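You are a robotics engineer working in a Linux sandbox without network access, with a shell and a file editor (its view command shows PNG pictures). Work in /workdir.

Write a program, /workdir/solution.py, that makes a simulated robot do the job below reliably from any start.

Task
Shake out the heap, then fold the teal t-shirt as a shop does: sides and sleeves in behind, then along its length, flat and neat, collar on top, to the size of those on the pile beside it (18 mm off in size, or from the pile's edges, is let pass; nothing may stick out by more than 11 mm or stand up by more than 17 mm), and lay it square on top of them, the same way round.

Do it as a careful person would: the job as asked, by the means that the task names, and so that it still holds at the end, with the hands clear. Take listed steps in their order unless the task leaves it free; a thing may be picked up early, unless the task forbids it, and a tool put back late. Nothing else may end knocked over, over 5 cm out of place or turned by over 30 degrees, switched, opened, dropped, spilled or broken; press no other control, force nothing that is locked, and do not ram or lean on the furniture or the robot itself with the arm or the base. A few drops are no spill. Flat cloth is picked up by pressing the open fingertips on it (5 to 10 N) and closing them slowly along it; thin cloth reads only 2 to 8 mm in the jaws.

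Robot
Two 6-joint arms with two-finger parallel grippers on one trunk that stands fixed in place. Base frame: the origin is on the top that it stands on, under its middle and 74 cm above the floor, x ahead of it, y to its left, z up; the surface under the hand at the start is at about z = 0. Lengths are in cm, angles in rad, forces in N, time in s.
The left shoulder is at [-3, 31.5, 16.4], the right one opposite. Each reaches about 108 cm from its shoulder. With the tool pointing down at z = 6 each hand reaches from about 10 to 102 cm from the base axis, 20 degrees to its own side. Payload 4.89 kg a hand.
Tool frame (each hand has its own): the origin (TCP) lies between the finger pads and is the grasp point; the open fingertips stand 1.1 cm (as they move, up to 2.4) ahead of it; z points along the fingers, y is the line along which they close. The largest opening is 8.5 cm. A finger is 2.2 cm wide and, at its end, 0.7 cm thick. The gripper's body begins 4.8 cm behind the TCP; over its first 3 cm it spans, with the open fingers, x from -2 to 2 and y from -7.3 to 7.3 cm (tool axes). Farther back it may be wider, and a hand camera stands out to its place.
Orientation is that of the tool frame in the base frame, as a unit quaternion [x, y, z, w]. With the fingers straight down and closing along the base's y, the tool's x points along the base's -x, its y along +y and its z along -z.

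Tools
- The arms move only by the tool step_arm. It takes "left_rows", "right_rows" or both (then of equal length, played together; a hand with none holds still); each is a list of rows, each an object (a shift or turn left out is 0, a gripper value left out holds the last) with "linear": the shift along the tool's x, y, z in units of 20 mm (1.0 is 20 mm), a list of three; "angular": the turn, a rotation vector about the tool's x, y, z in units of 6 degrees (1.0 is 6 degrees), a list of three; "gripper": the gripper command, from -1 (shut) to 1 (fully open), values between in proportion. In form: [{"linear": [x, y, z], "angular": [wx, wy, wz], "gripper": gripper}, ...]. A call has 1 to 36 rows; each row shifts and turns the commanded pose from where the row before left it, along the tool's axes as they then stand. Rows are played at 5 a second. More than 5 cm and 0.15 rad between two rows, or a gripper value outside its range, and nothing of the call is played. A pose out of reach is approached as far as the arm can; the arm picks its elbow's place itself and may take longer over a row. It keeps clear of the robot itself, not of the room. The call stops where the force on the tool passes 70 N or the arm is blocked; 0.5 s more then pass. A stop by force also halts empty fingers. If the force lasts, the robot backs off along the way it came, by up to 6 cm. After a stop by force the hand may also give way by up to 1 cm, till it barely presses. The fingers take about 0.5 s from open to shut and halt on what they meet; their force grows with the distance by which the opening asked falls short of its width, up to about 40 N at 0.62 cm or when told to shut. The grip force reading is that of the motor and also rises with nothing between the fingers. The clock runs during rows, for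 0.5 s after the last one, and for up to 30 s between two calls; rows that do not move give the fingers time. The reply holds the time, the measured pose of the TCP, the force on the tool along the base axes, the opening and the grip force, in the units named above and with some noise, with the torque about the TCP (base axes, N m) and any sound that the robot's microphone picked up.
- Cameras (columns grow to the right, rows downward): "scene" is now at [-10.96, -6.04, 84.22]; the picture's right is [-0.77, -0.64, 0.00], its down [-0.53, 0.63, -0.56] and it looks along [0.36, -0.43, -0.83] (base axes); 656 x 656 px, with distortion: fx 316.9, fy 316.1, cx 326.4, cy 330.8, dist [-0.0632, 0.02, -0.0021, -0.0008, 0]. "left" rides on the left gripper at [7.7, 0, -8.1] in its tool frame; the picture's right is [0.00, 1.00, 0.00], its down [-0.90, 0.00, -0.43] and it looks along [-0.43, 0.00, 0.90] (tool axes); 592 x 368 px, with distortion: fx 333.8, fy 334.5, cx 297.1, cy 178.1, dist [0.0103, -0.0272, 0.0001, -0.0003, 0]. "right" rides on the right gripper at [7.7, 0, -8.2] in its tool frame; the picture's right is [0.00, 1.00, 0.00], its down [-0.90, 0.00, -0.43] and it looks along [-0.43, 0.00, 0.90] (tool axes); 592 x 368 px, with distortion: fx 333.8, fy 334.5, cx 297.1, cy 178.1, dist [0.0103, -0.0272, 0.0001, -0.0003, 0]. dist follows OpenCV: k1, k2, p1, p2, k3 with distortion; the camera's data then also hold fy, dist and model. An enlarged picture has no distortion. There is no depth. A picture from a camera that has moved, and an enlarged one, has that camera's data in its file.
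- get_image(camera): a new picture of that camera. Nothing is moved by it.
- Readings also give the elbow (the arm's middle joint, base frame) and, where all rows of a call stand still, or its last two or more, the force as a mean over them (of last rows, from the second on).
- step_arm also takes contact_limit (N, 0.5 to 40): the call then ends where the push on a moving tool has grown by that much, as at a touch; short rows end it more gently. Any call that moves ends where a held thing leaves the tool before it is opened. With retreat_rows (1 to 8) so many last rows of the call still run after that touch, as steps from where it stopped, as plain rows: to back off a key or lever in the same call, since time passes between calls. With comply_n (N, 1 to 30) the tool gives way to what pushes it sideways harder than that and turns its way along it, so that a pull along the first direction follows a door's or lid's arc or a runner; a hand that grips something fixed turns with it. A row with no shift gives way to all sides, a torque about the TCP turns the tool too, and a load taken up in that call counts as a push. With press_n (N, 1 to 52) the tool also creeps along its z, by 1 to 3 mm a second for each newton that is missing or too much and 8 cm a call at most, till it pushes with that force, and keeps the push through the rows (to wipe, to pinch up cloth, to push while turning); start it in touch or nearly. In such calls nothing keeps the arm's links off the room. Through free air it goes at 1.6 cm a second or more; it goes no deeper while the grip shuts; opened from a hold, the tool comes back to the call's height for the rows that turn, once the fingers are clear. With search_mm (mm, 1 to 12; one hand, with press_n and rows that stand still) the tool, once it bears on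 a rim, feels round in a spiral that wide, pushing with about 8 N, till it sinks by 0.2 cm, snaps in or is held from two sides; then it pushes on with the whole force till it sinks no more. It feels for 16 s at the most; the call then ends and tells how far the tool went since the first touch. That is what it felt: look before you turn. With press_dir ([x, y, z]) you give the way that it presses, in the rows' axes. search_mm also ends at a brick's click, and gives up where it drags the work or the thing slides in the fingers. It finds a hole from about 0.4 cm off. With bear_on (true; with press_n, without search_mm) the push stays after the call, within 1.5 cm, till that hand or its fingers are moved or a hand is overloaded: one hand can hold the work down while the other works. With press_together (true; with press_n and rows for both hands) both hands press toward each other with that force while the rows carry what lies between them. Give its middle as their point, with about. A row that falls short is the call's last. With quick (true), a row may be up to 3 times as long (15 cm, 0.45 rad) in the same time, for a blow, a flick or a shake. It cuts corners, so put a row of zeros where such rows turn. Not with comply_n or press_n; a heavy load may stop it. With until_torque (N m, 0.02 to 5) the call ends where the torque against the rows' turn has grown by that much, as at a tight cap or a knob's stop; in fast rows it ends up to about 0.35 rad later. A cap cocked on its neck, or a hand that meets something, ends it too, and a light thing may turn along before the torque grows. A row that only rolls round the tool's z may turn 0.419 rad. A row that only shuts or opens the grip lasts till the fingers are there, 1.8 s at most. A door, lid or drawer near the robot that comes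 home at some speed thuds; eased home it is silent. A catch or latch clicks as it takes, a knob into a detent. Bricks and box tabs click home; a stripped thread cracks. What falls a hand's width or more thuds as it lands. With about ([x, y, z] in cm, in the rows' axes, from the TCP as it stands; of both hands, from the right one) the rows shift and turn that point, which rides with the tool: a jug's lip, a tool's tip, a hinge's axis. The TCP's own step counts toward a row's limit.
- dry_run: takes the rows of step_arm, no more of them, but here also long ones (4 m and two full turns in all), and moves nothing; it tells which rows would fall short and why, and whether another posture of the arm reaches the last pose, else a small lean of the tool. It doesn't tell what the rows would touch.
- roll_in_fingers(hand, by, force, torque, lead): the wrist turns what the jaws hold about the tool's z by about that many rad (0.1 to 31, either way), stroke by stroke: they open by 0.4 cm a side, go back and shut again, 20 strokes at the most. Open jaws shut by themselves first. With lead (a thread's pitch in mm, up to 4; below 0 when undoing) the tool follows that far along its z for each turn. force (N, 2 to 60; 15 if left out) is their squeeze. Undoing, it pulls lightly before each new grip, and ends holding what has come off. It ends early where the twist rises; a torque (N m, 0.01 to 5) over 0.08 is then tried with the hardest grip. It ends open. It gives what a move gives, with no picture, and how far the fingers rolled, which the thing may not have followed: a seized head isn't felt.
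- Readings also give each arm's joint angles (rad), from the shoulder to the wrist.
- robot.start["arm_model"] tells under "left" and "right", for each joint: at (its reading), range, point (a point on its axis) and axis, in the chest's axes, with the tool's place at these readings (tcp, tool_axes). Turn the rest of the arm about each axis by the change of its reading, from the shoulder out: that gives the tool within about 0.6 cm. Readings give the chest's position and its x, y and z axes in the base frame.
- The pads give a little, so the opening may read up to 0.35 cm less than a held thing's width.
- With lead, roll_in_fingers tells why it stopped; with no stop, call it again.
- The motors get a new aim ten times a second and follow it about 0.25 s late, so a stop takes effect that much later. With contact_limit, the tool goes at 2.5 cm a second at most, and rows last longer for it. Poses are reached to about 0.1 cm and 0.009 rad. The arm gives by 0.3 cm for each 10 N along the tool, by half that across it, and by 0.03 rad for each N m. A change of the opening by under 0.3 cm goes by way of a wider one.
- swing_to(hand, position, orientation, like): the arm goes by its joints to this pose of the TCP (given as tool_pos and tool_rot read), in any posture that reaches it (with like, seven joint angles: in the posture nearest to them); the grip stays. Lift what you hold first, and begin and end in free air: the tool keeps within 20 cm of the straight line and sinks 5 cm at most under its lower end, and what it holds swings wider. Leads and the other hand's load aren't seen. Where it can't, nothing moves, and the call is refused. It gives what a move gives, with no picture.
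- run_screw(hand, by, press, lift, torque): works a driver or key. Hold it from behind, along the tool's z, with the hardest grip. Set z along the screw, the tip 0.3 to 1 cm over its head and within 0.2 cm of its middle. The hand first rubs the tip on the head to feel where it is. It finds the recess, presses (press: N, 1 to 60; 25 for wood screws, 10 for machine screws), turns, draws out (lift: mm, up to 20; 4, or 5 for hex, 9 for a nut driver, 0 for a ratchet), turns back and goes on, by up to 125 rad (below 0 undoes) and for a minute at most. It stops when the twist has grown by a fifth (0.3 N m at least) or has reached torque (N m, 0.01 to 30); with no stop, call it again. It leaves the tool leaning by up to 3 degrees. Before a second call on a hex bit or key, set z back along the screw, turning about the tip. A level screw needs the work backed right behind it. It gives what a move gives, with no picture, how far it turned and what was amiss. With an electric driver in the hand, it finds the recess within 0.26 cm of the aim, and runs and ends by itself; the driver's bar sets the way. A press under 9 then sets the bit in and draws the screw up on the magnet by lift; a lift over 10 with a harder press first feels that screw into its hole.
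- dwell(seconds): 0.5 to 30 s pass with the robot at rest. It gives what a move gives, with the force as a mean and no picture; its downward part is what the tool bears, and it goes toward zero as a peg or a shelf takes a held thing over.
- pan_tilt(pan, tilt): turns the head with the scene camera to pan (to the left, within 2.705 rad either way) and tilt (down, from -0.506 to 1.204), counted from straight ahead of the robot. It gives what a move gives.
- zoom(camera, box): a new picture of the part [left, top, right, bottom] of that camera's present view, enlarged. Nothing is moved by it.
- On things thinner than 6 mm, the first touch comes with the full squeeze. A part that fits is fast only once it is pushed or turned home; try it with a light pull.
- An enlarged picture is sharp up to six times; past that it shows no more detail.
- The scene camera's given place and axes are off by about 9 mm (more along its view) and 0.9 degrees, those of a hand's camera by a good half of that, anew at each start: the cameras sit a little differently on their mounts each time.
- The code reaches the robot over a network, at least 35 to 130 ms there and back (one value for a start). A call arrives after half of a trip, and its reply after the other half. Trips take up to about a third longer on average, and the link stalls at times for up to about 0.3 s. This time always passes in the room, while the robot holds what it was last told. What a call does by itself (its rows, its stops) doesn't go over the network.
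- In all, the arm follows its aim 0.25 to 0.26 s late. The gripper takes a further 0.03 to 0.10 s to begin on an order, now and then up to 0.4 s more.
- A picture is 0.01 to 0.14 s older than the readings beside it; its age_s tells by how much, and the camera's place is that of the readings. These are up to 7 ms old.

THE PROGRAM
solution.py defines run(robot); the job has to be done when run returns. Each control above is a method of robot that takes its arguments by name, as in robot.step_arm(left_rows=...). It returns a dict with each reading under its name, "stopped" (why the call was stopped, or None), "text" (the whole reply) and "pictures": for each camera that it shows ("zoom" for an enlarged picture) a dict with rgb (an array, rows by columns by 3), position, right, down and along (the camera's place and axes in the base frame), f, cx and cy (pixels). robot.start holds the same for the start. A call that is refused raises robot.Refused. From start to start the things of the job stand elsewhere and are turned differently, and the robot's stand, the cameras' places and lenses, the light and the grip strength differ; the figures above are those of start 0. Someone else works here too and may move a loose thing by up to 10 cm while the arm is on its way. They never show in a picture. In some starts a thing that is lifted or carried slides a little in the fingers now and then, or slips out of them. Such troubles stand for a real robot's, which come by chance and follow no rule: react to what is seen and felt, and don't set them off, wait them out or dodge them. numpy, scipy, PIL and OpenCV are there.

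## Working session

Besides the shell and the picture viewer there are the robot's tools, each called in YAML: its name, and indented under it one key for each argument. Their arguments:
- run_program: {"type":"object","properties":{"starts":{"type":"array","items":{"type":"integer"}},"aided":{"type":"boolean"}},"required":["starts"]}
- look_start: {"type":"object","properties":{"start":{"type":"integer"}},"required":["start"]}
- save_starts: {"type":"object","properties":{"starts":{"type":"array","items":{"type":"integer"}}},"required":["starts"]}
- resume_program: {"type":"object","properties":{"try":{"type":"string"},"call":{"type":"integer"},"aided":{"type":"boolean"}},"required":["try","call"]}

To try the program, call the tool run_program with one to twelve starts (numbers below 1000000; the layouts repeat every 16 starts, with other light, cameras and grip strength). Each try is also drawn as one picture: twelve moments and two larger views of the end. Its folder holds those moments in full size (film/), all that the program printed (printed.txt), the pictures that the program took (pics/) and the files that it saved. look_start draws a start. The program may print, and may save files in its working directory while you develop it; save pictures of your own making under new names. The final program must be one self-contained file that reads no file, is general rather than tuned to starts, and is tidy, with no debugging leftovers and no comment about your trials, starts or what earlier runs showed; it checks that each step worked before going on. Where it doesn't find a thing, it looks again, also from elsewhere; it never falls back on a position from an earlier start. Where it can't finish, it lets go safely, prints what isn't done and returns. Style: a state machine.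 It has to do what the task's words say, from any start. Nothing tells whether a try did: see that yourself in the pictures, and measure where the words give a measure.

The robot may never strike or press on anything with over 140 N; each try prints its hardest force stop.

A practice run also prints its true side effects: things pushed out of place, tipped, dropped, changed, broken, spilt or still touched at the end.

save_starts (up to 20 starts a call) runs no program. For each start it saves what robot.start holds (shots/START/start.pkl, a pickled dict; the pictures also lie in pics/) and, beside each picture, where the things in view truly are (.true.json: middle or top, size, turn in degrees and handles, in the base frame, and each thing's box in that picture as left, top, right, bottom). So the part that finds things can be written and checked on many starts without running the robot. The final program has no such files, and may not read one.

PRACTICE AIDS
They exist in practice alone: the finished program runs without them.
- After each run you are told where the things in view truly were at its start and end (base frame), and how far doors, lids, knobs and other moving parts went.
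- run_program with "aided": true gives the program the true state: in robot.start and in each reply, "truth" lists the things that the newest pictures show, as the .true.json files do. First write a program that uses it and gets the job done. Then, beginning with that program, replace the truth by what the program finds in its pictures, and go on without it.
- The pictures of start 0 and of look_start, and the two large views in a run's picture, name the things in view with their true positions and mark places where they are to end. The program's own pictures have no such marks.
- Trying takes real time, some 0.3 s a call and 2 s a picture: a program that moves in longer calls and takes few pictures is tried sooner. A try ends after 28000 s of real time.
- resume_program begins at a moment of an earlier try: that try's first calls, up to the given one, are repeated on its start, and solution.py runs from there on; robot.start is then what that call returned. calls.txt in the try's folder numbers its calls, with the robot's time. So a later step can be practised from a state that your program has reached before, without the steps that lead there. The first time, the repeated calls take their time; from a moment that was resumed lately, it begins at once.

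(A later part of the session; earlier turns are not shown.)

View /workdir/pics/hp.png

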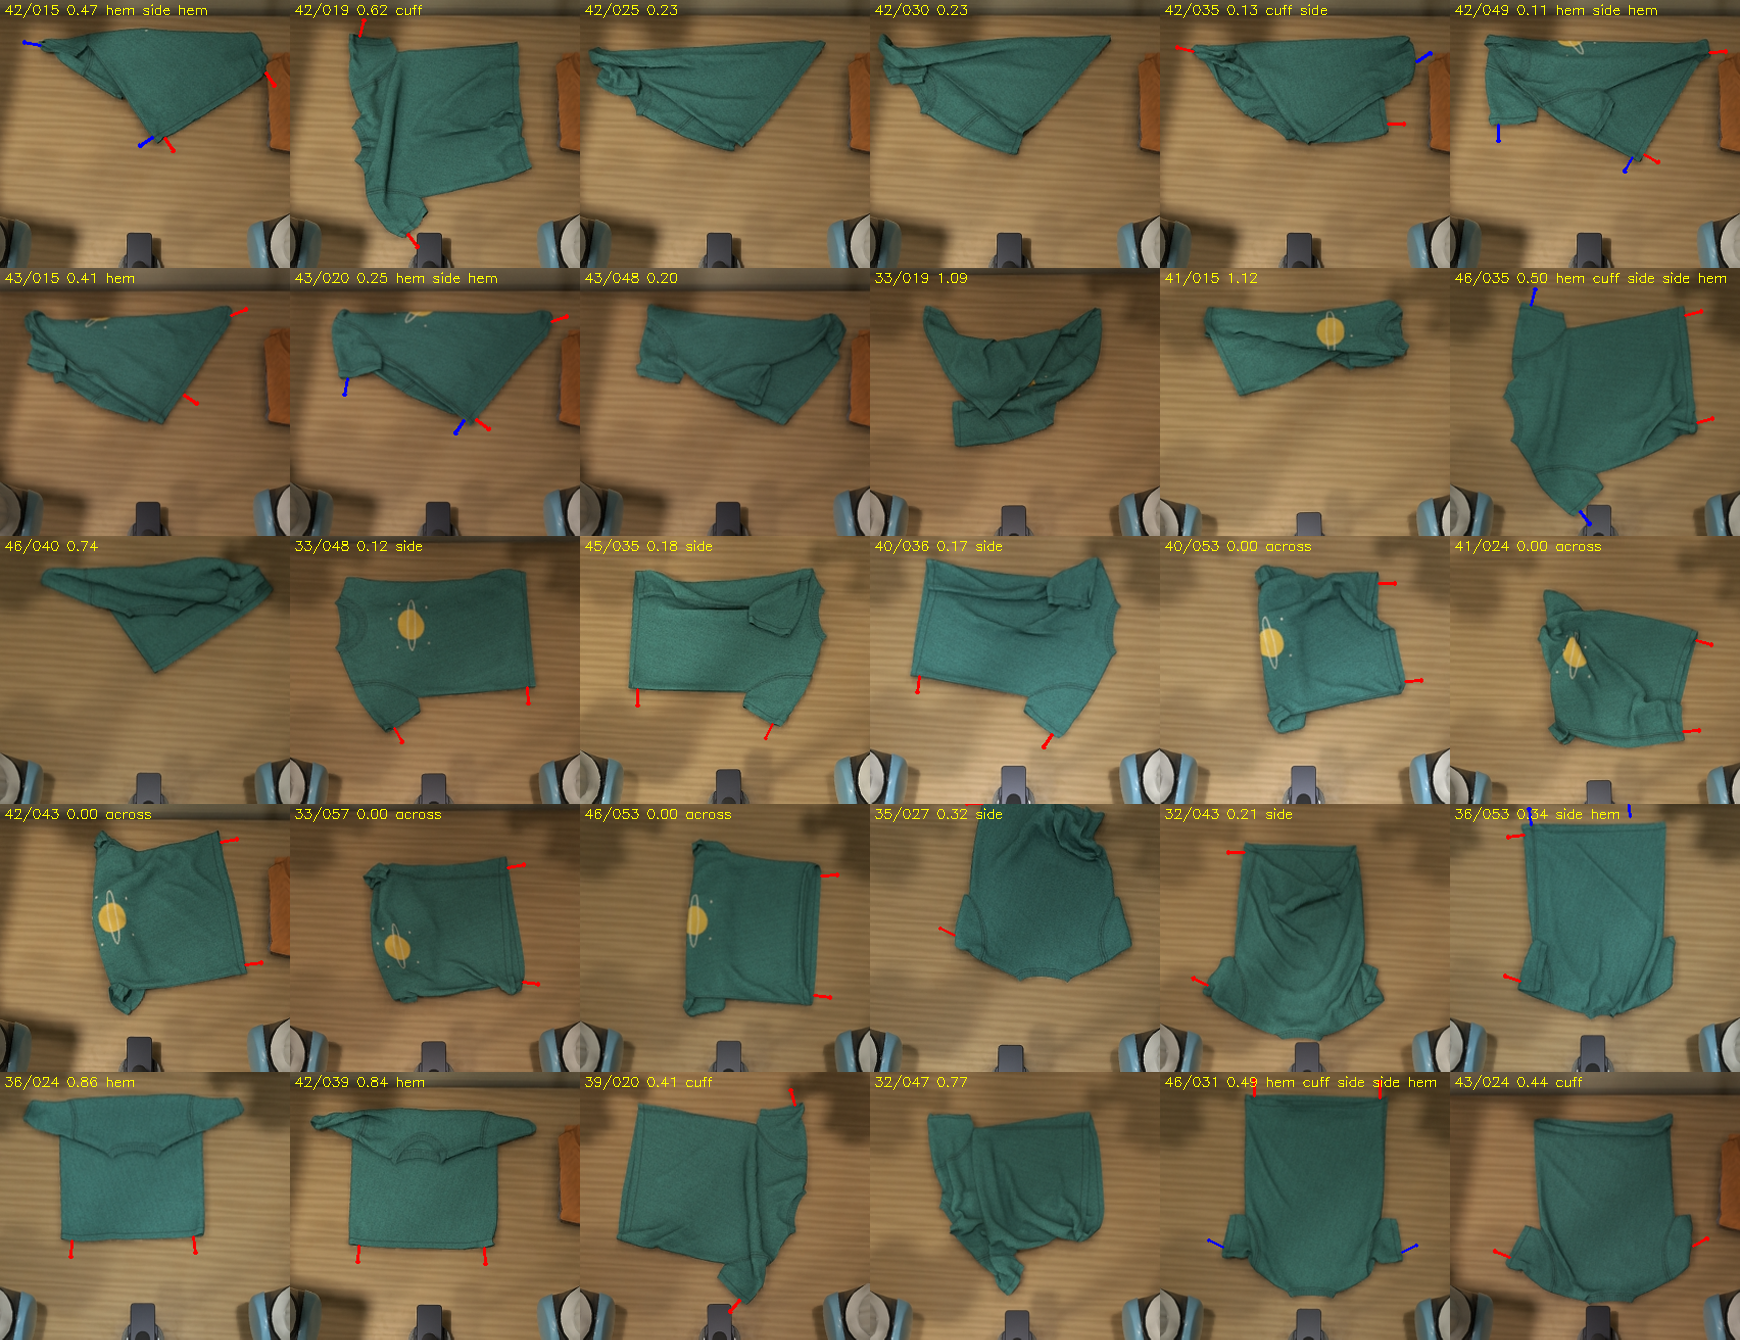

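```bash
cd /workdir; wc -l dev/p*.py dev/dbg.py dev/mock.py dev/m9.py; cat dev/p0_head.py
```

```text
  228 dev/p0_head.py
  385 dev/p1_see.py
  217 dev/p2_skill.py
  560 dev/p3_job.py
   59 dev/dbg.py
   27 dev/mock.py
   96 dev/m9.py
 1572 total
"""Shakes out the teal t-shirt, folds it as a shop does and lays it on the pile.

The shirt is hung by its corners until it lies face down with the collar toward the robot.
Its sides are folded in and its hem is folded to the shoulders. The pile is then slid to where
both hands reach it, the folded shirt is turned over onto it, and the pile is pushed home.

Lengths are in cm and angles in degrees, unless a name says otherwise.
"""
from collections import Counter, namedtuple

import cv2
import numpy as np
from scipy import ndimage, optimize
from scipy.spatial.transform import Rotation

HANDS = ("left", "right")
SIDE = {"left": 1, "right": -1}
OTHER = {"left": "right", "right": "left"}
DOWN = np.diag([-1.0, 1.0, -1.0])
TIP = 2.4
OPEN = 8.5
X, Y = np.eye(2)
# The arm: height of its shoulder, lengths of its links, and the way from the fingertips to the wrist.
SHOULDER, UPPER_ARM, FOREARM, WRIST_LINK, WRIST_OFFSET, WRIST = 16.3, 42.5, 39.2, 10.0, 13.3, 25.0
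# Knuckles, camera and wrist as balls in the tool frame.
BULGES = np.array([[0, 6, -7, 1], [0, -6, -7, 1], [7.7, 0, -8.2, 2.5], [0, 0, -23, 6], [0, 0, -28, 5]])


class Setback(Exception):
    """A step went wrong in a way that letting go and looking again may mend."""


# ------------------------------------------------------------------ geometry

def every(hands, value):
    return {hand: value for hand in hands}


def unit(v):
    v = np.asarray(v, float)
    return v / max(np.linalg.norm(v), 1e-9)


def turned(xy, radians):
    c, s = np.cos(radians), np.sin(radians)
    return np.stack([c * xy[..., 0] - s * xy[..., 1], s * xy[..., 0] + c * xy[..., 1]], -1)


def left_of(d):
    return np.array([-d[1], d[0]])


def heading(d):
    return np.degrees(np.arctan2(d[1], d[0]))


def toward(degrees):
    return turned(X, np.radians(degrees))


def nearest(angle, wanted, period=360):
    return wanted + (angle - wanted + period / 2) % period - period / 2


def jaw_yaw(d, wanted):
    """The yaw nearest to the wanted one at which the jaws close along d."""
    return nearest(heading(d) - 90, wanted, 180)


def pose(xy, z, yaw=0.0, lean=(0.0, 0.0)):
    """Place of the shut fingertips, yaw, and the way that the gripper's body leans (degrees)."""
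    return np.array([*xy, z, yaw, *lean], float)


def shifted(p, xy=(0.0, 0.0), z=0.0, lean=(0.0, 0.0)):
    return p + pose(xy, z, 0, lean)


def tool_frame(p):
    swing = Rotation.from_rotvec(np.radians([-p[5], p[4], 0]))
    axes = (swing * Rotation.from_euler("z", p[3], degrees=True)).as_matrix() @ DOWN
    return p[:3] - TIP * axes[:, 2], axes


# -------------------------------------------------------------------- motion

class Arms:
    """Keeps the commanded poses, gathers rows for both hands and plays them."""

    def __init__(self, robot):
        self.robot = robot
        self.reading = robot.start
        self.rows = []
        self.at = {h: self.measured(h) for h in HANDS}
        self.base = {h: np.array(robot.start["arm_model"][h]["point"][0][:2]) for h in HANDS}
        self.wall = 60.0
        self.side_wall = every(HANDS, 200.0)
        self.cast = {}

    def measured(self, hand):
        axes = Rotation.from_quat(self.reading[hand + "_tool_rot"]).as_matrix()
        up = -axes[:, 2]
        lean = unit(up[:2]) * np.degrees(np.arccos(np.clip(up[2], -1, 1)))
        level = tool_frame(pose((0, 0), 0, 0, lean))[1].T @ axes
        joints = np.degrees(self.reading[hand + "_joint angles"])
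        yaw = nearest(-heading(level[:2, 0]), SIDE[hand] * (joints[-1] - joints[0]))
        return np.r_[self.reading[hand + "_tool_pos"] - TIP * up, yaw, lean]

    def unloaded(self, hand):
        """The measured pose less what the arm gives under its load."""
        p, force = self.measured(hand), np.array(self.reading[hand + "_force"])
        along = tool_frame(p)[1][:, 2]
        p[:3] -= 0.015 * (force + along * (along @ force))
        return p

    def bearing(self, hand, xy):
        """The heading of the arm's plane, which is also the yaw at which the last joint is in mid range."""
        away = xy - self.base[hand]
        return heading(away) + SIDE[hand] * np.degrees(np.arcsin(min(1, WRIST_OFFSET / np.linalg.norm(away))))

    def elbow(self, hand, wrist, up):
        plane = toward(self.bearing(hand, wrist[:2]))
        joint = wrist - WRIST_LINK * unit(np.cross([*left_of(plane), 0], up))
        out, high = (joint[:2] - self.base[hand]) @ plane, joint[2] - SHOULDER
        far = np.hypot(out, high)
        bend = np.arccos(np.clip((UPPER_ARM ** 2 + far ** 2 - FOREARM ** 2) / (2 * UPPER_ARM * far), -1, 1))
        return self.base[hand] + plane * UPPER_ARM * np.cos(np.arctan2(high, out) + bend)

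    def roomward(self, hand, xy):
        """The way to lean that unfolds the arm: ahead, and inward for places between the bases."""
        return unit(X + Y * SIDE[hand] * min(0, SIDE[hand] * unit(xy - self.base[hand])[1]))

    def wall_lean(self, hand, p):
        """The least lean that must be added to a pose to keep the gripper and the elbow off the walls."""
        def trespass(lean):
            place, axes = tool_frame(shifted(p, lean=lean))
            balls = place + BULGES[:, :3] @ axes.T
            elbow = self.elbow(hand, p[:3] - WRIST * axes[:, 2], -axes[:, 2])
            return ((balls[:, 0] + BULGES[:, 3]).max() - self.wall - 0.8, SIDE[hand] * elbow[1] + 7.5 - self.side_wall[hand],
                    (BULGES[:, 3] + 2 - balls[:, 2]).max(), 0)

        ahead, aside, _, _ = trespass(0 * X)
        if max(ahead, aside) <= 0:
            return 0 * X
        d = -X if ahead > aside else self.roomward(hand, p[:2])
        return d * min(range(0, 47, 2), key=lambda lean: max(trespass(lean * d)) + 0.01 * lean)

    def call(self, name, **arguments):
        reply = getattr(self.robot, name)(**arguments)
        if "left_tool_pos" in reply:
            self.reading = reply
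        return reply

    def to(self, goals=None, grip=None, step=4.5, turn=0.135, rows=1):
        """Queues a straight move. grip maps a hand to an opening, or to a first and a last one."""
        goals = {h: shifted(goal, lean=self.wall_lean(h, goal)) for h, goal in (goals or {}).items()}
        for hand, goal in goals.items():
            change = goal - self.at[hand]
            angle = np.radians(np.linalg.norm(change[3:]))
            way = np.linalg.norm(change[:3]) + TIP * np.radians(np.linalg.norm(change[4:]))
            rows = max(rows, int(np.ceil(way / step)), int(np.ceil(angle / turn)))
        start, lean = dict(self.at), every(goals, 0 * X)
        for k in range(1, rows + 1):
            row = {h: {} for h in {*goals, *(grip or ())}}
            for hand, goal in goals.items():
                place, axes = tool_frame(self.at[hand])
                between = start[hand] + (goal - start[hand]) * k / rows
                lean[hand] = lean[hand] + np.clip(self.wall_lean(hand, between) - lean[hand], -4, 4)
                self.at[hand] = shifted(between, lean=lean[hand])
                new_place, new_axes = tool_frame(self.at[hand])
                row[hand]["linear"] = (axes.T @ (new_place - place) / 2).tolist()
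                row[hand]["angular"] = (Rotation.from_matrix(axes.T @ new_axes).as_rotvec(degrees=True) / 6).tolist()
            for hand, width in (grip or {}).items():
                first, last = np.broadcast_to(width, 2)
                row[hand]["gripper"] = float(2 * (first + (last - first) * k / rows) / OPEN - 1)
            self.rows.append(row)
        return self

    def fast(self, goals, grip=None):
        return self.to(goals, grip, step=12, turn=0.33)

    def by(self, hands, xy=(0.0, 0.0), z=0.0, **options):
        return self.to({h: shifted(self.at[h], xy[h] if isinstance(xy, dict) else xy, z) for h in hands}, **options)

    def wait(self, rows=1):
        return self.to(rows=rows)

    def reachable(self, *stops):
        """Whether the arms could pass through these goals, by the robot's own dry run."""
        at, rows, self.rows = dict(self.at), self.rows, []
        for goals in stops:
            self.fast(goals)
        trial = {h + "_rows": [row.get(h, {}) for row in self.rows[:36]] for h in stops[0]}
        self.at, self.rows = at, rows
        return "fall short" not in self.call("dry_run", **trial)["text"]

    def go(self, **options):
        """Plays the queued rows; raises Setback unless the hands arrive or a touch was asked for."""
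        rows, self.rows = self.rows, []
        if not rows:
            return
        hands = [h for h in HANDS if any(h in row for row in rows)] or ["left"]
        feeling = "press_n" in options or "contact_limit" in options
        if not feeling:
            options["quick"] = any(np.linalg.norm(r.get("linear", 0)) > 2.45 or np.linalg.norm(r.get("angular", 0)) > 1.4
                                   for row in rows for r in row.values())
        for first in range(0, len(rows), 36):
            part = {h + "_rows": [row.get(h, {}) for row in rows[first:first + 36]] for h in hands}
            reply = self.call("step_arm", **part, **options)
            if reply["stopped"] or "out of reach" in reply["text"]:
                break
        off = max(np.linalg.norm(self.measured(h)[:3] - self.at[h][:3]) for h in hands)
        for hand in hands:
            error = self.unloaded(hand) - self.at[hand]
            if np.linalg.norm(error[3:]) < (4 if feeling else 1.2):
                error *= [1 if feeling or off > 1.2 else 0.5] * 3 + [0] * 3
            self.at[hand] = self.at[hand] + error
        if not feeling and (reply["stopped"] or off > 2):
            raise Setback(reply["stopped"] or "a hand did not get where it was sent")

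    def picture(self, camera, box=None):
        if box is None:
            picture = self.call("get_image", camera=camera)["pictures"][camera]
        else:
            picture = self.call("zoom", camera=camera, box=list(box))["pictures"]["zoom"]
        if camera not in self.cast:
            self.cast[camera] = colour_cast(picture)
        return {**picture, "cast": self.cast[camera]}
```

```bash
cd /workdir; cat dev/p1_see.py
```

```text
# -------------------------------------------------------------------- seeing

WOOD = np.array([0.24, -0.42])


def project(picture, points):
    ray = points - picture["position"]
    depth = ray @ picture["along"]
    seen = depth > 0.5 * np.linalg.norm(ray, axis=-1)
    x, y = (ray @ picture[axis] / np.where(seen, depth, 1e3) for axis in ("right", "down"))
    if picture.get("dist") is not None:
        k1, k2, p1, p2, k3 = picture["dist"]
        r = x * x + y * y
        scale = 1 + k1 * r + k2 * r ** 2 + k3 * r ** 3
        x, y = (x * scale + 2 * p1 * x * y + p2 * (r + 2 * x * x),
                y * scale + 2 * p2 * x * y + p1 * (r + 2 * y * y))
    pixels = np.stack([picture["f"] * x + picture["cx"], picture.get("fy", picture["f"]) * y + picture["cy"]], -1)
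    return np.where(seen[..., None], pixels, -9).astype(np.float32)


class Plan:
    """A level grid onto which pictures are redrawn as if seen from straight above."""

    def __init__(self, low, high, cell):
        self.low, self.cell = np.array(low, float), cell
        self.xy = np.stack(np.meshgrid(*(np.arange(a, b, cell) for a, b in zip(low, high)), indexing="ij"), -1)

    @classmethod
    def around(cls, xy, radius, cell):
        return cls(np.subtract(xy, radius), np.add(xy, radius + 1e-6), cell)

    def view(self, picture, z):
        pixels = project(picture, np.dstack([self.xy, np.full(self.xy.shape[:2], z)]))
        return cv2.remap(picture["rgb"], pixels[..., 0], pixels[..., 1], cv2.INTER_LINEAR)

    def sample(self, field, xy):
        return ndimage.map_coordinates(field, np.moveaxis((xy - self.low) / self.cell, -1, 0), order=1, mode="nearest")

    def distance(self, mask):
        """Distance to the mask's outline, below zero inside it."""
        inside, outside = (cv2.distanceTransform(m.astype(np.uint8), cv2.DIST_L2, cv2.DIST_MASK_PRECISE)
                           for m in (mask, ~mask))
        return np.clip(np.where(mask, 0.5 - inside, outside - 0.5) * self.cell, -99, 99)


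def chroma(rgb, cast=(0.0, 0.0)):
    """Red and blue against green, on a log scale, and the green itself."""
    red, green, blue = np.moveaxis(cv2.GaussianBlur(rgb.astype(np.float32), (0, 0), 0.8) + 2, -1, 0)
    return np.log(red / green) - cast[0], np.log(blue / green) - cast[1], green


def colour_cast(picture):
    """How far this camera's colours are off, judged by the wood in front of the robot."""
    red, blue, _ = chroma(Plan((15, -40), (54, 40), 0.5).view(picture, 0))
    wood = (red > 0.06) & (red < 0.42) & (blue < -0.2)
    return np.array([np.median(red[wood]), np.median(blue[wood])]) - WOOD if wood.sum() > 200 else np.zeros(2)


def morph(mask, operation, size):
    return cv2.morphologyEx(mask.astype(np.uint8), operation, np.ones((size, size), np.uint8)) > 0


def main_parts(mask):
    labels, count = ndimage.label(morph(mask, cv2.MORPH_OPEN, 3))
    sizes = np.bincount(labels.ravel())[1:]
    return np.isin(labels, 1 + np.flatnonzero(sizes > 0.08 * sizes.max())) if count else labels > 0


def colours(rgb, cast):
    """Masks of the teal shirt, of the yellow print on its front, of the pile's orange top and of bare wood."""
    red, blue, green = chroma(rgb, cast)
    teal = morph(main_parts((red + blue < -0.46) & (red < -0.3)), cv2.MORPH_DILATE, 5) & (red < -0.15)
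    yellow = np.zeros_like(teal)
    if teal.any():
        bright = green > 1.18 * np.median(green[teal])
        labels, _ = ndimage.label(morph(bright & (blue < -0.64) & (red > -0.05) & (red < 0.38), cv2.MORPH_OPEN, 3))
        yellow = np.isin(labels, labels[morph(teal, cv2.MORPH_DILATE, 7) & (labels > 0)])
        teal = ndimage.binary_fill_holes(morph(teal | yellow, cv2.MORPH_CLOSE, 5))
    orange = (red > 0.38) & (red - blue > 0.96) & ~teal
    if orange.any():
        orange = main_parts(orange & (red > np.percentile(red[orange], 70) - 0.14))
    return teal, yellow, ndimage.binary_fill_holes(orange), (red > 0.1) & (blue < -0.22) & ~teal & ~orange


class Patch:
    """What a picture shows of a thing, in plan. Its edge is the part of its outline that nothing hides."""

    def __init__(self, plan, mask, ground):
        self.plan, self.mask = plan, mask
        self.points = plan.xy[mask]
        self.area = len(self.points) * plan.cell ** 2
        self.centre = self.points.mean(0)
        self.outside = plan.distance(mask)
        self.off_ground = plan.distance(ground)
        contours = cv2.findContours(mask.astype(np.uint8), cv2.RETR_EXTERNAL, cv2.CHAIN_APPROX_NONE)[0]
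        self.outline = np.vstack(contours)[:, 0, ::-1] * plan.cell + plan.low
        self.edge = self.outline[plan.sample(self.off_ground, self.outline) < 0.9]
        self.shown = len(self.edge) / len(self.outline)
        self.front = None

    def reach(self, origin, d, offset):
        """The outline's farthest point along d, on the line that passes the origin at that offset."""
        across = unit(offset) if np.any(offset) else left_of(d)
        near = self.outline[abs((self.outline - origin - offset) @ across) < 1.1]
        if not len(near):
            raise Setback("the shirt is not where it was laid")
        return origin + offset + d * ((near - origin) @ d).max()

    def tip(self, d):
        """The outline's farthest point along d, and the way that it points."""
        along = self.outline @ d
        farthest = self.outline[along.argmax()]
        tip = self.outline[(along > along.max() - 0.4) & (np.linalg.norm(self.outline - farthest, axis=1) < 3)].mean(0)
        return tip, unit(tip - self.points[np.linalg.norm(self.points - tip, axis=1) < 6].mean(0))

    def corners(self):
        """Tips all round, with the share of their surroundings that the thing covers."""
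        tips = [self.tip(toward(angle)) for angle in range(0, 360, 15)]
        return [(xy, out, (np.linalg.norm(self.points - xy, axis=1) < 5).sum() * self.plan.cell ** 2 / (25 * np.pi))
                for xy, out in tips]

    def side(self, origin, out, axis, span):
        """A line through the outline on that side: its distance at the origin, its slope and the worst bulge."""
        stations = np.arange(*span, 1.5)
        distances = np.array([(self.reach(origin, out, axis * v) - origin) @ out for v in stations])
        undented = distances > np.percentile(distances, 70) - 2.2
        stations, distances = stations[undented], distances[undented]
        slope, distance = np.polyfit(stations, distances, 1)
        return distance, slope, (distances - distance - slope * stations).max()


def see_shirt(picture, plan, z=0.5):
    teal, yellow, orange, wood = colours(plan.view(picture, z), picture["cast"])
    if teal.sum() * plan.cell ** 2 < 8:
        return None
    shirt = Patch(plan, teal, wood | orange)
    if yellow.sum() * plan.cell ** 2 > 1.5:
        shirt.front = plan.xy[yellow].mean(0)
    return shirt


def see_pile(picture, plan, z):
    _, _, orange, wood = colours(plan.view(picture, z), picture["cast"])
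    return Patch(plan, orange, wood) if orange.sum() * plan.cell ** 2 > 25 else None


def table_end(picture, origin, d, farthest):
    """How far from the origin the wood ends along d, or the farthest if it goes on."""
    steps = np.arange(0, farthest, 0.25)
    xy = origin + steps[:, None, None] * d + np.arange(-14, 14, 0.5)[:, None] * left_of(d)
    pixels = project(picture, np.dstack([xy, np.zeros(xy.shape[:2])]))
    red, blue, _ = chroma(cv2.remap(picture["rgb"], pixels[..., 0], pixels[..., 1], cv2.INTER_LINEAR), picture["cast"])
    wood = ((red - blue > 0.54) & (red > 0.12)).mean(1) > 0.12
    ends = np.flatnonzero(morph(wood[:, None], cv2.MORPH_OPEN, 7))
    return steps[ends[-1]] if len(ends) else 0.0


class Box:
    """The rectangle that a folded piece fills; bulge tells how far anything sticks out of its sides."""

    def __init__(self, centre, axis, width, length, bulge=0.0):
        self.centre, self.axis, self.width, self.length, self.bulge = centre, axis, width, length, bulge

    @classmethod
    def fit(cls, patch, axis):
        """The rectangle whose axis lies nearest to the given one; a corner of the patch may be hidden."""
        def gaps(angle):
            outline = turned(patch.outline, -np.radians(angle))
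            return np.minimum(abs(outline - np.percentile(outline, (4, 96), axis=0)[:, None]).min((0, 2)), 1).sum()

        centre, axis = patch.centre, toward(nearest(min(range(90), key=gaps), heading(axis), 90))
        for _ in range(2):
            along, across = (patch.outline - centre) @ axis, (patch.outline - centre) @ left_of(axis)
            first, last = np.percentile(along, (1, 99))
            centre, length = centre + axis * (first + last) / 2, last - first
            left, right = (patch.side(centre, s * left_of(axis), axis, (-0.36 * length, 0.36 * length)) for s in (1, -1))
            bulge = max(across.max() - left[0], -across.min() - right[0])
            centre = centre + left_of(axis) * (left[0] - right[0]) / 2
            axis = unit(axis + left_of(axis) * (left[1] - right[1]) / 2)
        return cls(centre, axis, left[0] + right[0], length, bulge)

    @classmethod
    def mean(cls, boxes):
        parts = [np.mean([getattr(b, name) for b in boxes], 0) for name in ("centre", "axis", "width", "length", "bulge")]
        return cls(parts[0], unit(parts[1]), *parts[2:])

    def grown(self, rim):
        return Box(self.centre, self.axis, self.width + 2 * rim, self.length + 2 * rim, self.bulge)

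    def moved(self, centre, axis):
        return Box(np.asarray(centre, float), axis, self.width, self.length)

    def beyond(self, xy):
        """How far points lie outside the rectangle; below zero inside it."""
        offset = xy - self.centre
        return np.maximum(abs(offset @ self.axis) - self.length / 2, abs(offset @ left_of(self.axis)) - self.width / 2)

    def corners(self):
        return np.array([self.centre + (a * self.length * self.axis + b * self.width * left_of(self.axis)) / 2
                         for a in (1, -1) for b in (1, -1)])

    def __str__(self):
        return "%.1f x %.1f at (%.1f, %.1f) heading %.0f, bulge %.1f" % (
            self.width, self.length, *self.centre, heading(self.axis), self.bulge)


def collar_score(picture, box, z):
    """How much more the seams of a collar show at the box's forward end than at the other; above 1 if it is there."""
    plan = Plan.around(box.centre, 18, 0.15)
    shade = np.log(chroma(plan.view(picture, z))[2])
    seams = np.minimum(abs(cv2.GaussianBlur(shade, (0, 0), 1.5) - cv2.GaussianBlur(shade, (0, 0), 5)), 0.04)
    along, across = (plan.xy - box.centre) @ box.axis, (plan.xy - box.centre) @ left_of(box.axis)
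    ahead, behind = (seams[(abs(s * along - box.length / 2 + 5.5) < 3) & (abs(across) < 5)].mean() for s in (1, -1))
    return ahead / behind


# A t-shirt's outline about its middle: across, and from the hem toward the collar.
HEM, ARMPIT, CUFF_LOW, CUFF_TOP, NECK = np.array([[17.6, -23.9], [17.6, 5.4], [21.4, 4.6], [26.6, 14.2], [5.8, 24.2]])
HALF_OUTLINE = np.array([HEM, ARMPIT, CUFF_LOW, CUFF_TOP, NECK])
PATTERN = np.vstack([HALF_OUTLINE, [[0, 23.5]], HALF_OUTLINE[::-1] * (-1, 1)])
PATTERN_RIM = np.vstack([np.linspace(a, b, max(1, round(np.linalg.norm(b - a) / 3)), endpoint=False)
                         for a, b in zip(PATTERN, np.roll(PATTERN, -1, 0))])
PATTERN_PLAN = Plan.around((0, 0), 70, 0.2)
PATTERN_DISTANCE = PATTERN_PLAN.distance(cv2.fillPoly(
    np.zeros(PATTERN_PLAN.xy.shape[:2], np.uint8),
    [np.round((PATTERN - PATTERN_PLAN.low)[:, ::-1] / PATTERN_PLAN.cell).astype(np.int32)], 1) > 0)
PRINT = np.array([[0, 7.0]])
ROLL = 0.8
# Places to hold it by: the corner, the point on the edge beside it, and the way out of the cloth there.
HANDLES = {
    "hem": (HEM, HEM - 1.9 * X, -Y),
    "side": (HEM, HEM + 2 * Y, X),
    "cuff": (CUFF_TOP, CUFF_TOP + 2 * unit(CUFF_LOW - CUFF_TOP), unit(CUFF_TOP - NECK)),
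}


def laid(lie, uv):
    """Where pattern points come to lie, and how far they are on the unfolded side of the fold.

    A lie is x, y, turn (rad), the fold's normal (rad) and the fold's distance from the origin.
    """
    lie = np.asarray(lie)[..., None, :]
    normal = turned(X, lie[..., 3])
    xy = turned(uv, lie[..., 2]) + lie[..., :2]
    depth = (xy * normal).sum(-1) - lie[..., 4]
    return xy - 2 * np.minimum(depth, 0)[..., None] * normal, depth


def layers(lie, xy):
    """Distances of table points from the part that lies as it is, from the part folded over, and from the fold."""
    lie = np.asarray(lie)[..., None, :]
    normal = turned(X, lie[..., 3])
    depth = (xy * normal).sum(-1) - lie[..., 4]
    kept, folded = (PATTERN_PLAN.sample(PATTERN_DISTANCE, turned(p - lie[..., :2], -lie[..., 2]))
                    for p in (xy, xy - 2 * depth[..., None] * normal))
    return kept, folded, depth


def misfits(lie, shirt, edge):
    kept, folded, depth = layers(lie, edge)
    rim, rim_depth = laid(lie, PATTERN_RIM)
    in_view = (shirt.plan.sample(shirt.off_ground, rim) < 1.5) & (abs(rim_depth) > 1.5)
    parts = [np.maximum(np.minimum(kept, folded), ROLL - depth),
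             np.maximum(shirt.plan.sample(shirt.outside, rim), 0) * in_view]
    if shirt.front is not None:
        stray = np.linalg.norm(laid(lie, PRINT)[0] - shirt.front, axis=-1)
        parts.append(np.repeat(np.maximum(stray - 4.5, 0), len(edge) // 8, -1))
    return np.concatenate(parts, -1)


def fit_lies(shirt):
    """The flat lie and the once-folded lie that explain the outline best, each with its misfit."""
    edge = shirt.edge[np.linspace(0, len(shirt.edge) - 1, 110).astype(int)]
    turns = np.radians(np.arange(0, 360, 12))

    def cost(lie, points):
        return np.mean(np.sqrt(1 + np.minimum(misfits(lie, shirt, points) ** 2, 64)) - 1, -1)

    def refined(lie, free):
        steps = np.diag([0.1, 0.1, 0.004, 0.002, 0.1])[:free]

        def slopes(x):
            ahead, behind = (misfits(np.r_[x, lie[free:]] + s * steps, shirt, edge) for s in (1, -1))
            return ((ahead - behind) / (2 * steps.sum(1)[:, None])).T

        x = optimize.least_squares(lambda x: misfits(np.r_[x, lie[free:]], shirt, edge), lie[:free], slopes,
                                   loss="soft_l1", x_scale=[1, 1, 0.04, 0.04, 1][:free], max_nfev=25).x
        return cost(np.r_[x, lie[free:]], edge), np.r_[x, lie[free:]]

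    def best(guesses, count, free):
        chosen = []
        for lie in guesses[np.argsort(cost(guesses, edge[::3]))[:60]]:
            if len(chosen) < count and all(abs(nearest(lie[2] - c[2], 0, 2 * np.pi)) > 0.3 for c in chosen):
                chosen.append(lie)
        return [refined(lie, free) for lie in chosen]

    flat = best(np.array([[*shirt.centre, turn, 0, -200] for turn in turns]), 2, 3)
    folded = []
    hull = cv2.approxPolyDP(cv2.convexHull(shirt.outline.astype(np.float32)), 1.2, True)[:, 0].astype(float)
    for a, b in sorted(zip(hull, np.roll(hull, -1, 0)), key=lambda ends: -np.linalg.norm(ends[1] - ends[0]))[:3]:
        along = unit(b - a)
        normal = left_of(along) * np.sign(left_of(along) @ (shirt.centre - a))
        foot = a + along * (along @ (shirt.centre - a))
        folded += best(np.array([[*(foot + along * i + normal * j), turn, np.radians(heading(normal)), normal @ a - ROLL]
                                 for i in range(-9, 10, 3) for j in range(0, 25, 3) for turn in turns]), 4, 5)
    return [min(fits, key=lambda fit: fit[0]) for fits in (flat, folded)]


def body_frame(shirt, lie):
    """Middle of a flat shirt and the way to its collar, going by the body alone, since sleeves lie as they like."""
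    def distances(x, points):
        return PATTERN_PLAN.sample(PATTERN_DISTANCE, turned(points - x[:2], -x[2]))

    x = lie[:3]
    for _ in range(3):
        u, v = turned(shirt.edge - x[:2], -x[2]).T
        body = shirt.edge[((v > -19) & (v < 3)) | ((abs(v) > 17) & (abs(u) < 14))]
        x = optimize.least_squares(distances, x, "3-point", loss="soft_l1", f_scale=0.3, x_scale=[1, 1, 0.05],
                                   args=(body,)).x
    return x[:2], turned(Y, x[2])


def find_handle(shirt, lie, name, mirror, inset=0.0):
    """The point on the outline at a handle and the way out there; None if other cloth lies over or under it."""
    corner, point, out = (np.multiply(v, (mirror, 1)) for v in HANDLES[name])
    point = point + inset * unit(point - corner)
    (corner, point, inner, deep), depth = laid(lie, np.array([corner, point, point - out, point - 4 * out]))
    if abs(depth[1]) < 7:
        along = left_of(turned(X, lie[3]))
        tip, out = shirt.tip(along * np.sign(along @ (point - shirt.centre)))
        return (tip, out) if np.linalg.norm(tip - point) < 9 else None
    kept, folded, _ = layers(lie, np.array([point, deep]))
    near = shirt.outline[np.linalg.norm(shirt.outline - point, axis=1) < (3 if inset else 6.5)]
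    if (folded if depth[1] > 0 else kept).min() < 0.5 or len(near) < 8:
        return None
    out = unit(point - inner)
    if not inset:
        point = point + near[(near @ unit(out + unit(corner - point))).argmax()] - corner
    ahead = near[abs((near - point) @ left_of(out)) < 0.8]
    return point + out * ((ahead - point) @ out).max(initial=0), out


def hem_direction(shirt):
    """The way to an end of the outline that is as wide and as square as a hem; None if there is no such end."""
    rim = np.array([(0, u) for u in range(-15, 16, 3)] + [(-v, s * HEM[0]) for s in (1, -1) for v in range(3, 22, 3)])

    def misfit(angle):
        along, across = turned(shirt.outline, -np.radians(angle)).T
        near = across[along > along.max() - 8]
        middle = np.array([along.max() - 0.4, (near.max() + near.min()) / 2])
        return abs(shirt.plan.sample(shirt.outside, turned(middle + rim, np.radians(angle)))).mean()

    angle = min(range(0, 360, 2), key=misfit)
    return toward(angle) if misfit(angle) < 0.9 else None


def hem_handles(shirt, d):
    """Handles beside the two corners at the outline's end toward d; none unless these are a hem's width apart."""
    corners = [shirt.tip(unit(d + 0.7 * s * left_of(d)))[0] for s in (1, -1)]
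    if not 24 < np.linalg.norm(corners[0] - corners[1]) < 39:
        return []
    handles = []
    for corner, other in zip(corners, corners[::-1]):
        ring = shirt.outline[abs(np.linalg.norm(shirt.outline - corner, axis=1) - 7) < 0.5]
        along = unit(ring[(ring @ unit(other - corner)).argmax()] - corner)
        out = left_of(along) * np.sign(left_of(along) @ d)
        near = shirt.outline[np.linalg.norm(shirt.outline - corner, axis=1) < 4]
        point = corner + 1.9 * along
        handles.append((point + out * ((near - point) @ out)[abs((near - point) @ along) < 0.8].max(initial=0), out))
    return handles


def handle_pairs(shirt, lie):
    """Named pairs of handles to hang the shirt by, the most promising first; a covered handle is None."""
    if lie is None:
        d = hem_direction(shirt)
        hem = [] if d is None else hem_handles(shirt, d)
        return [("hem", *hem)] if hem else []
    hem, side, cuff = ([find_handle(shirt, lie, name, mirror) for mirror in (1, -1)] for name in ("hem", "side", "cuff"))
    beside = [spot or find_handle(shirt, lie, "hem", mirror, 3.5) or find_handle(shirt, lie, "hem", mirror, 7)
              for spot, mirror in zip(hem, (1, -1))]
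    sides = sorted(zip(side, cuff), key=lambda pair: sum(spot[0][0] for spot in pair if spot))
    return [("hem", *hem), ("cuff", *cuff), *(("side", *pair) for pair in sides), ("hem", *beside)]
```

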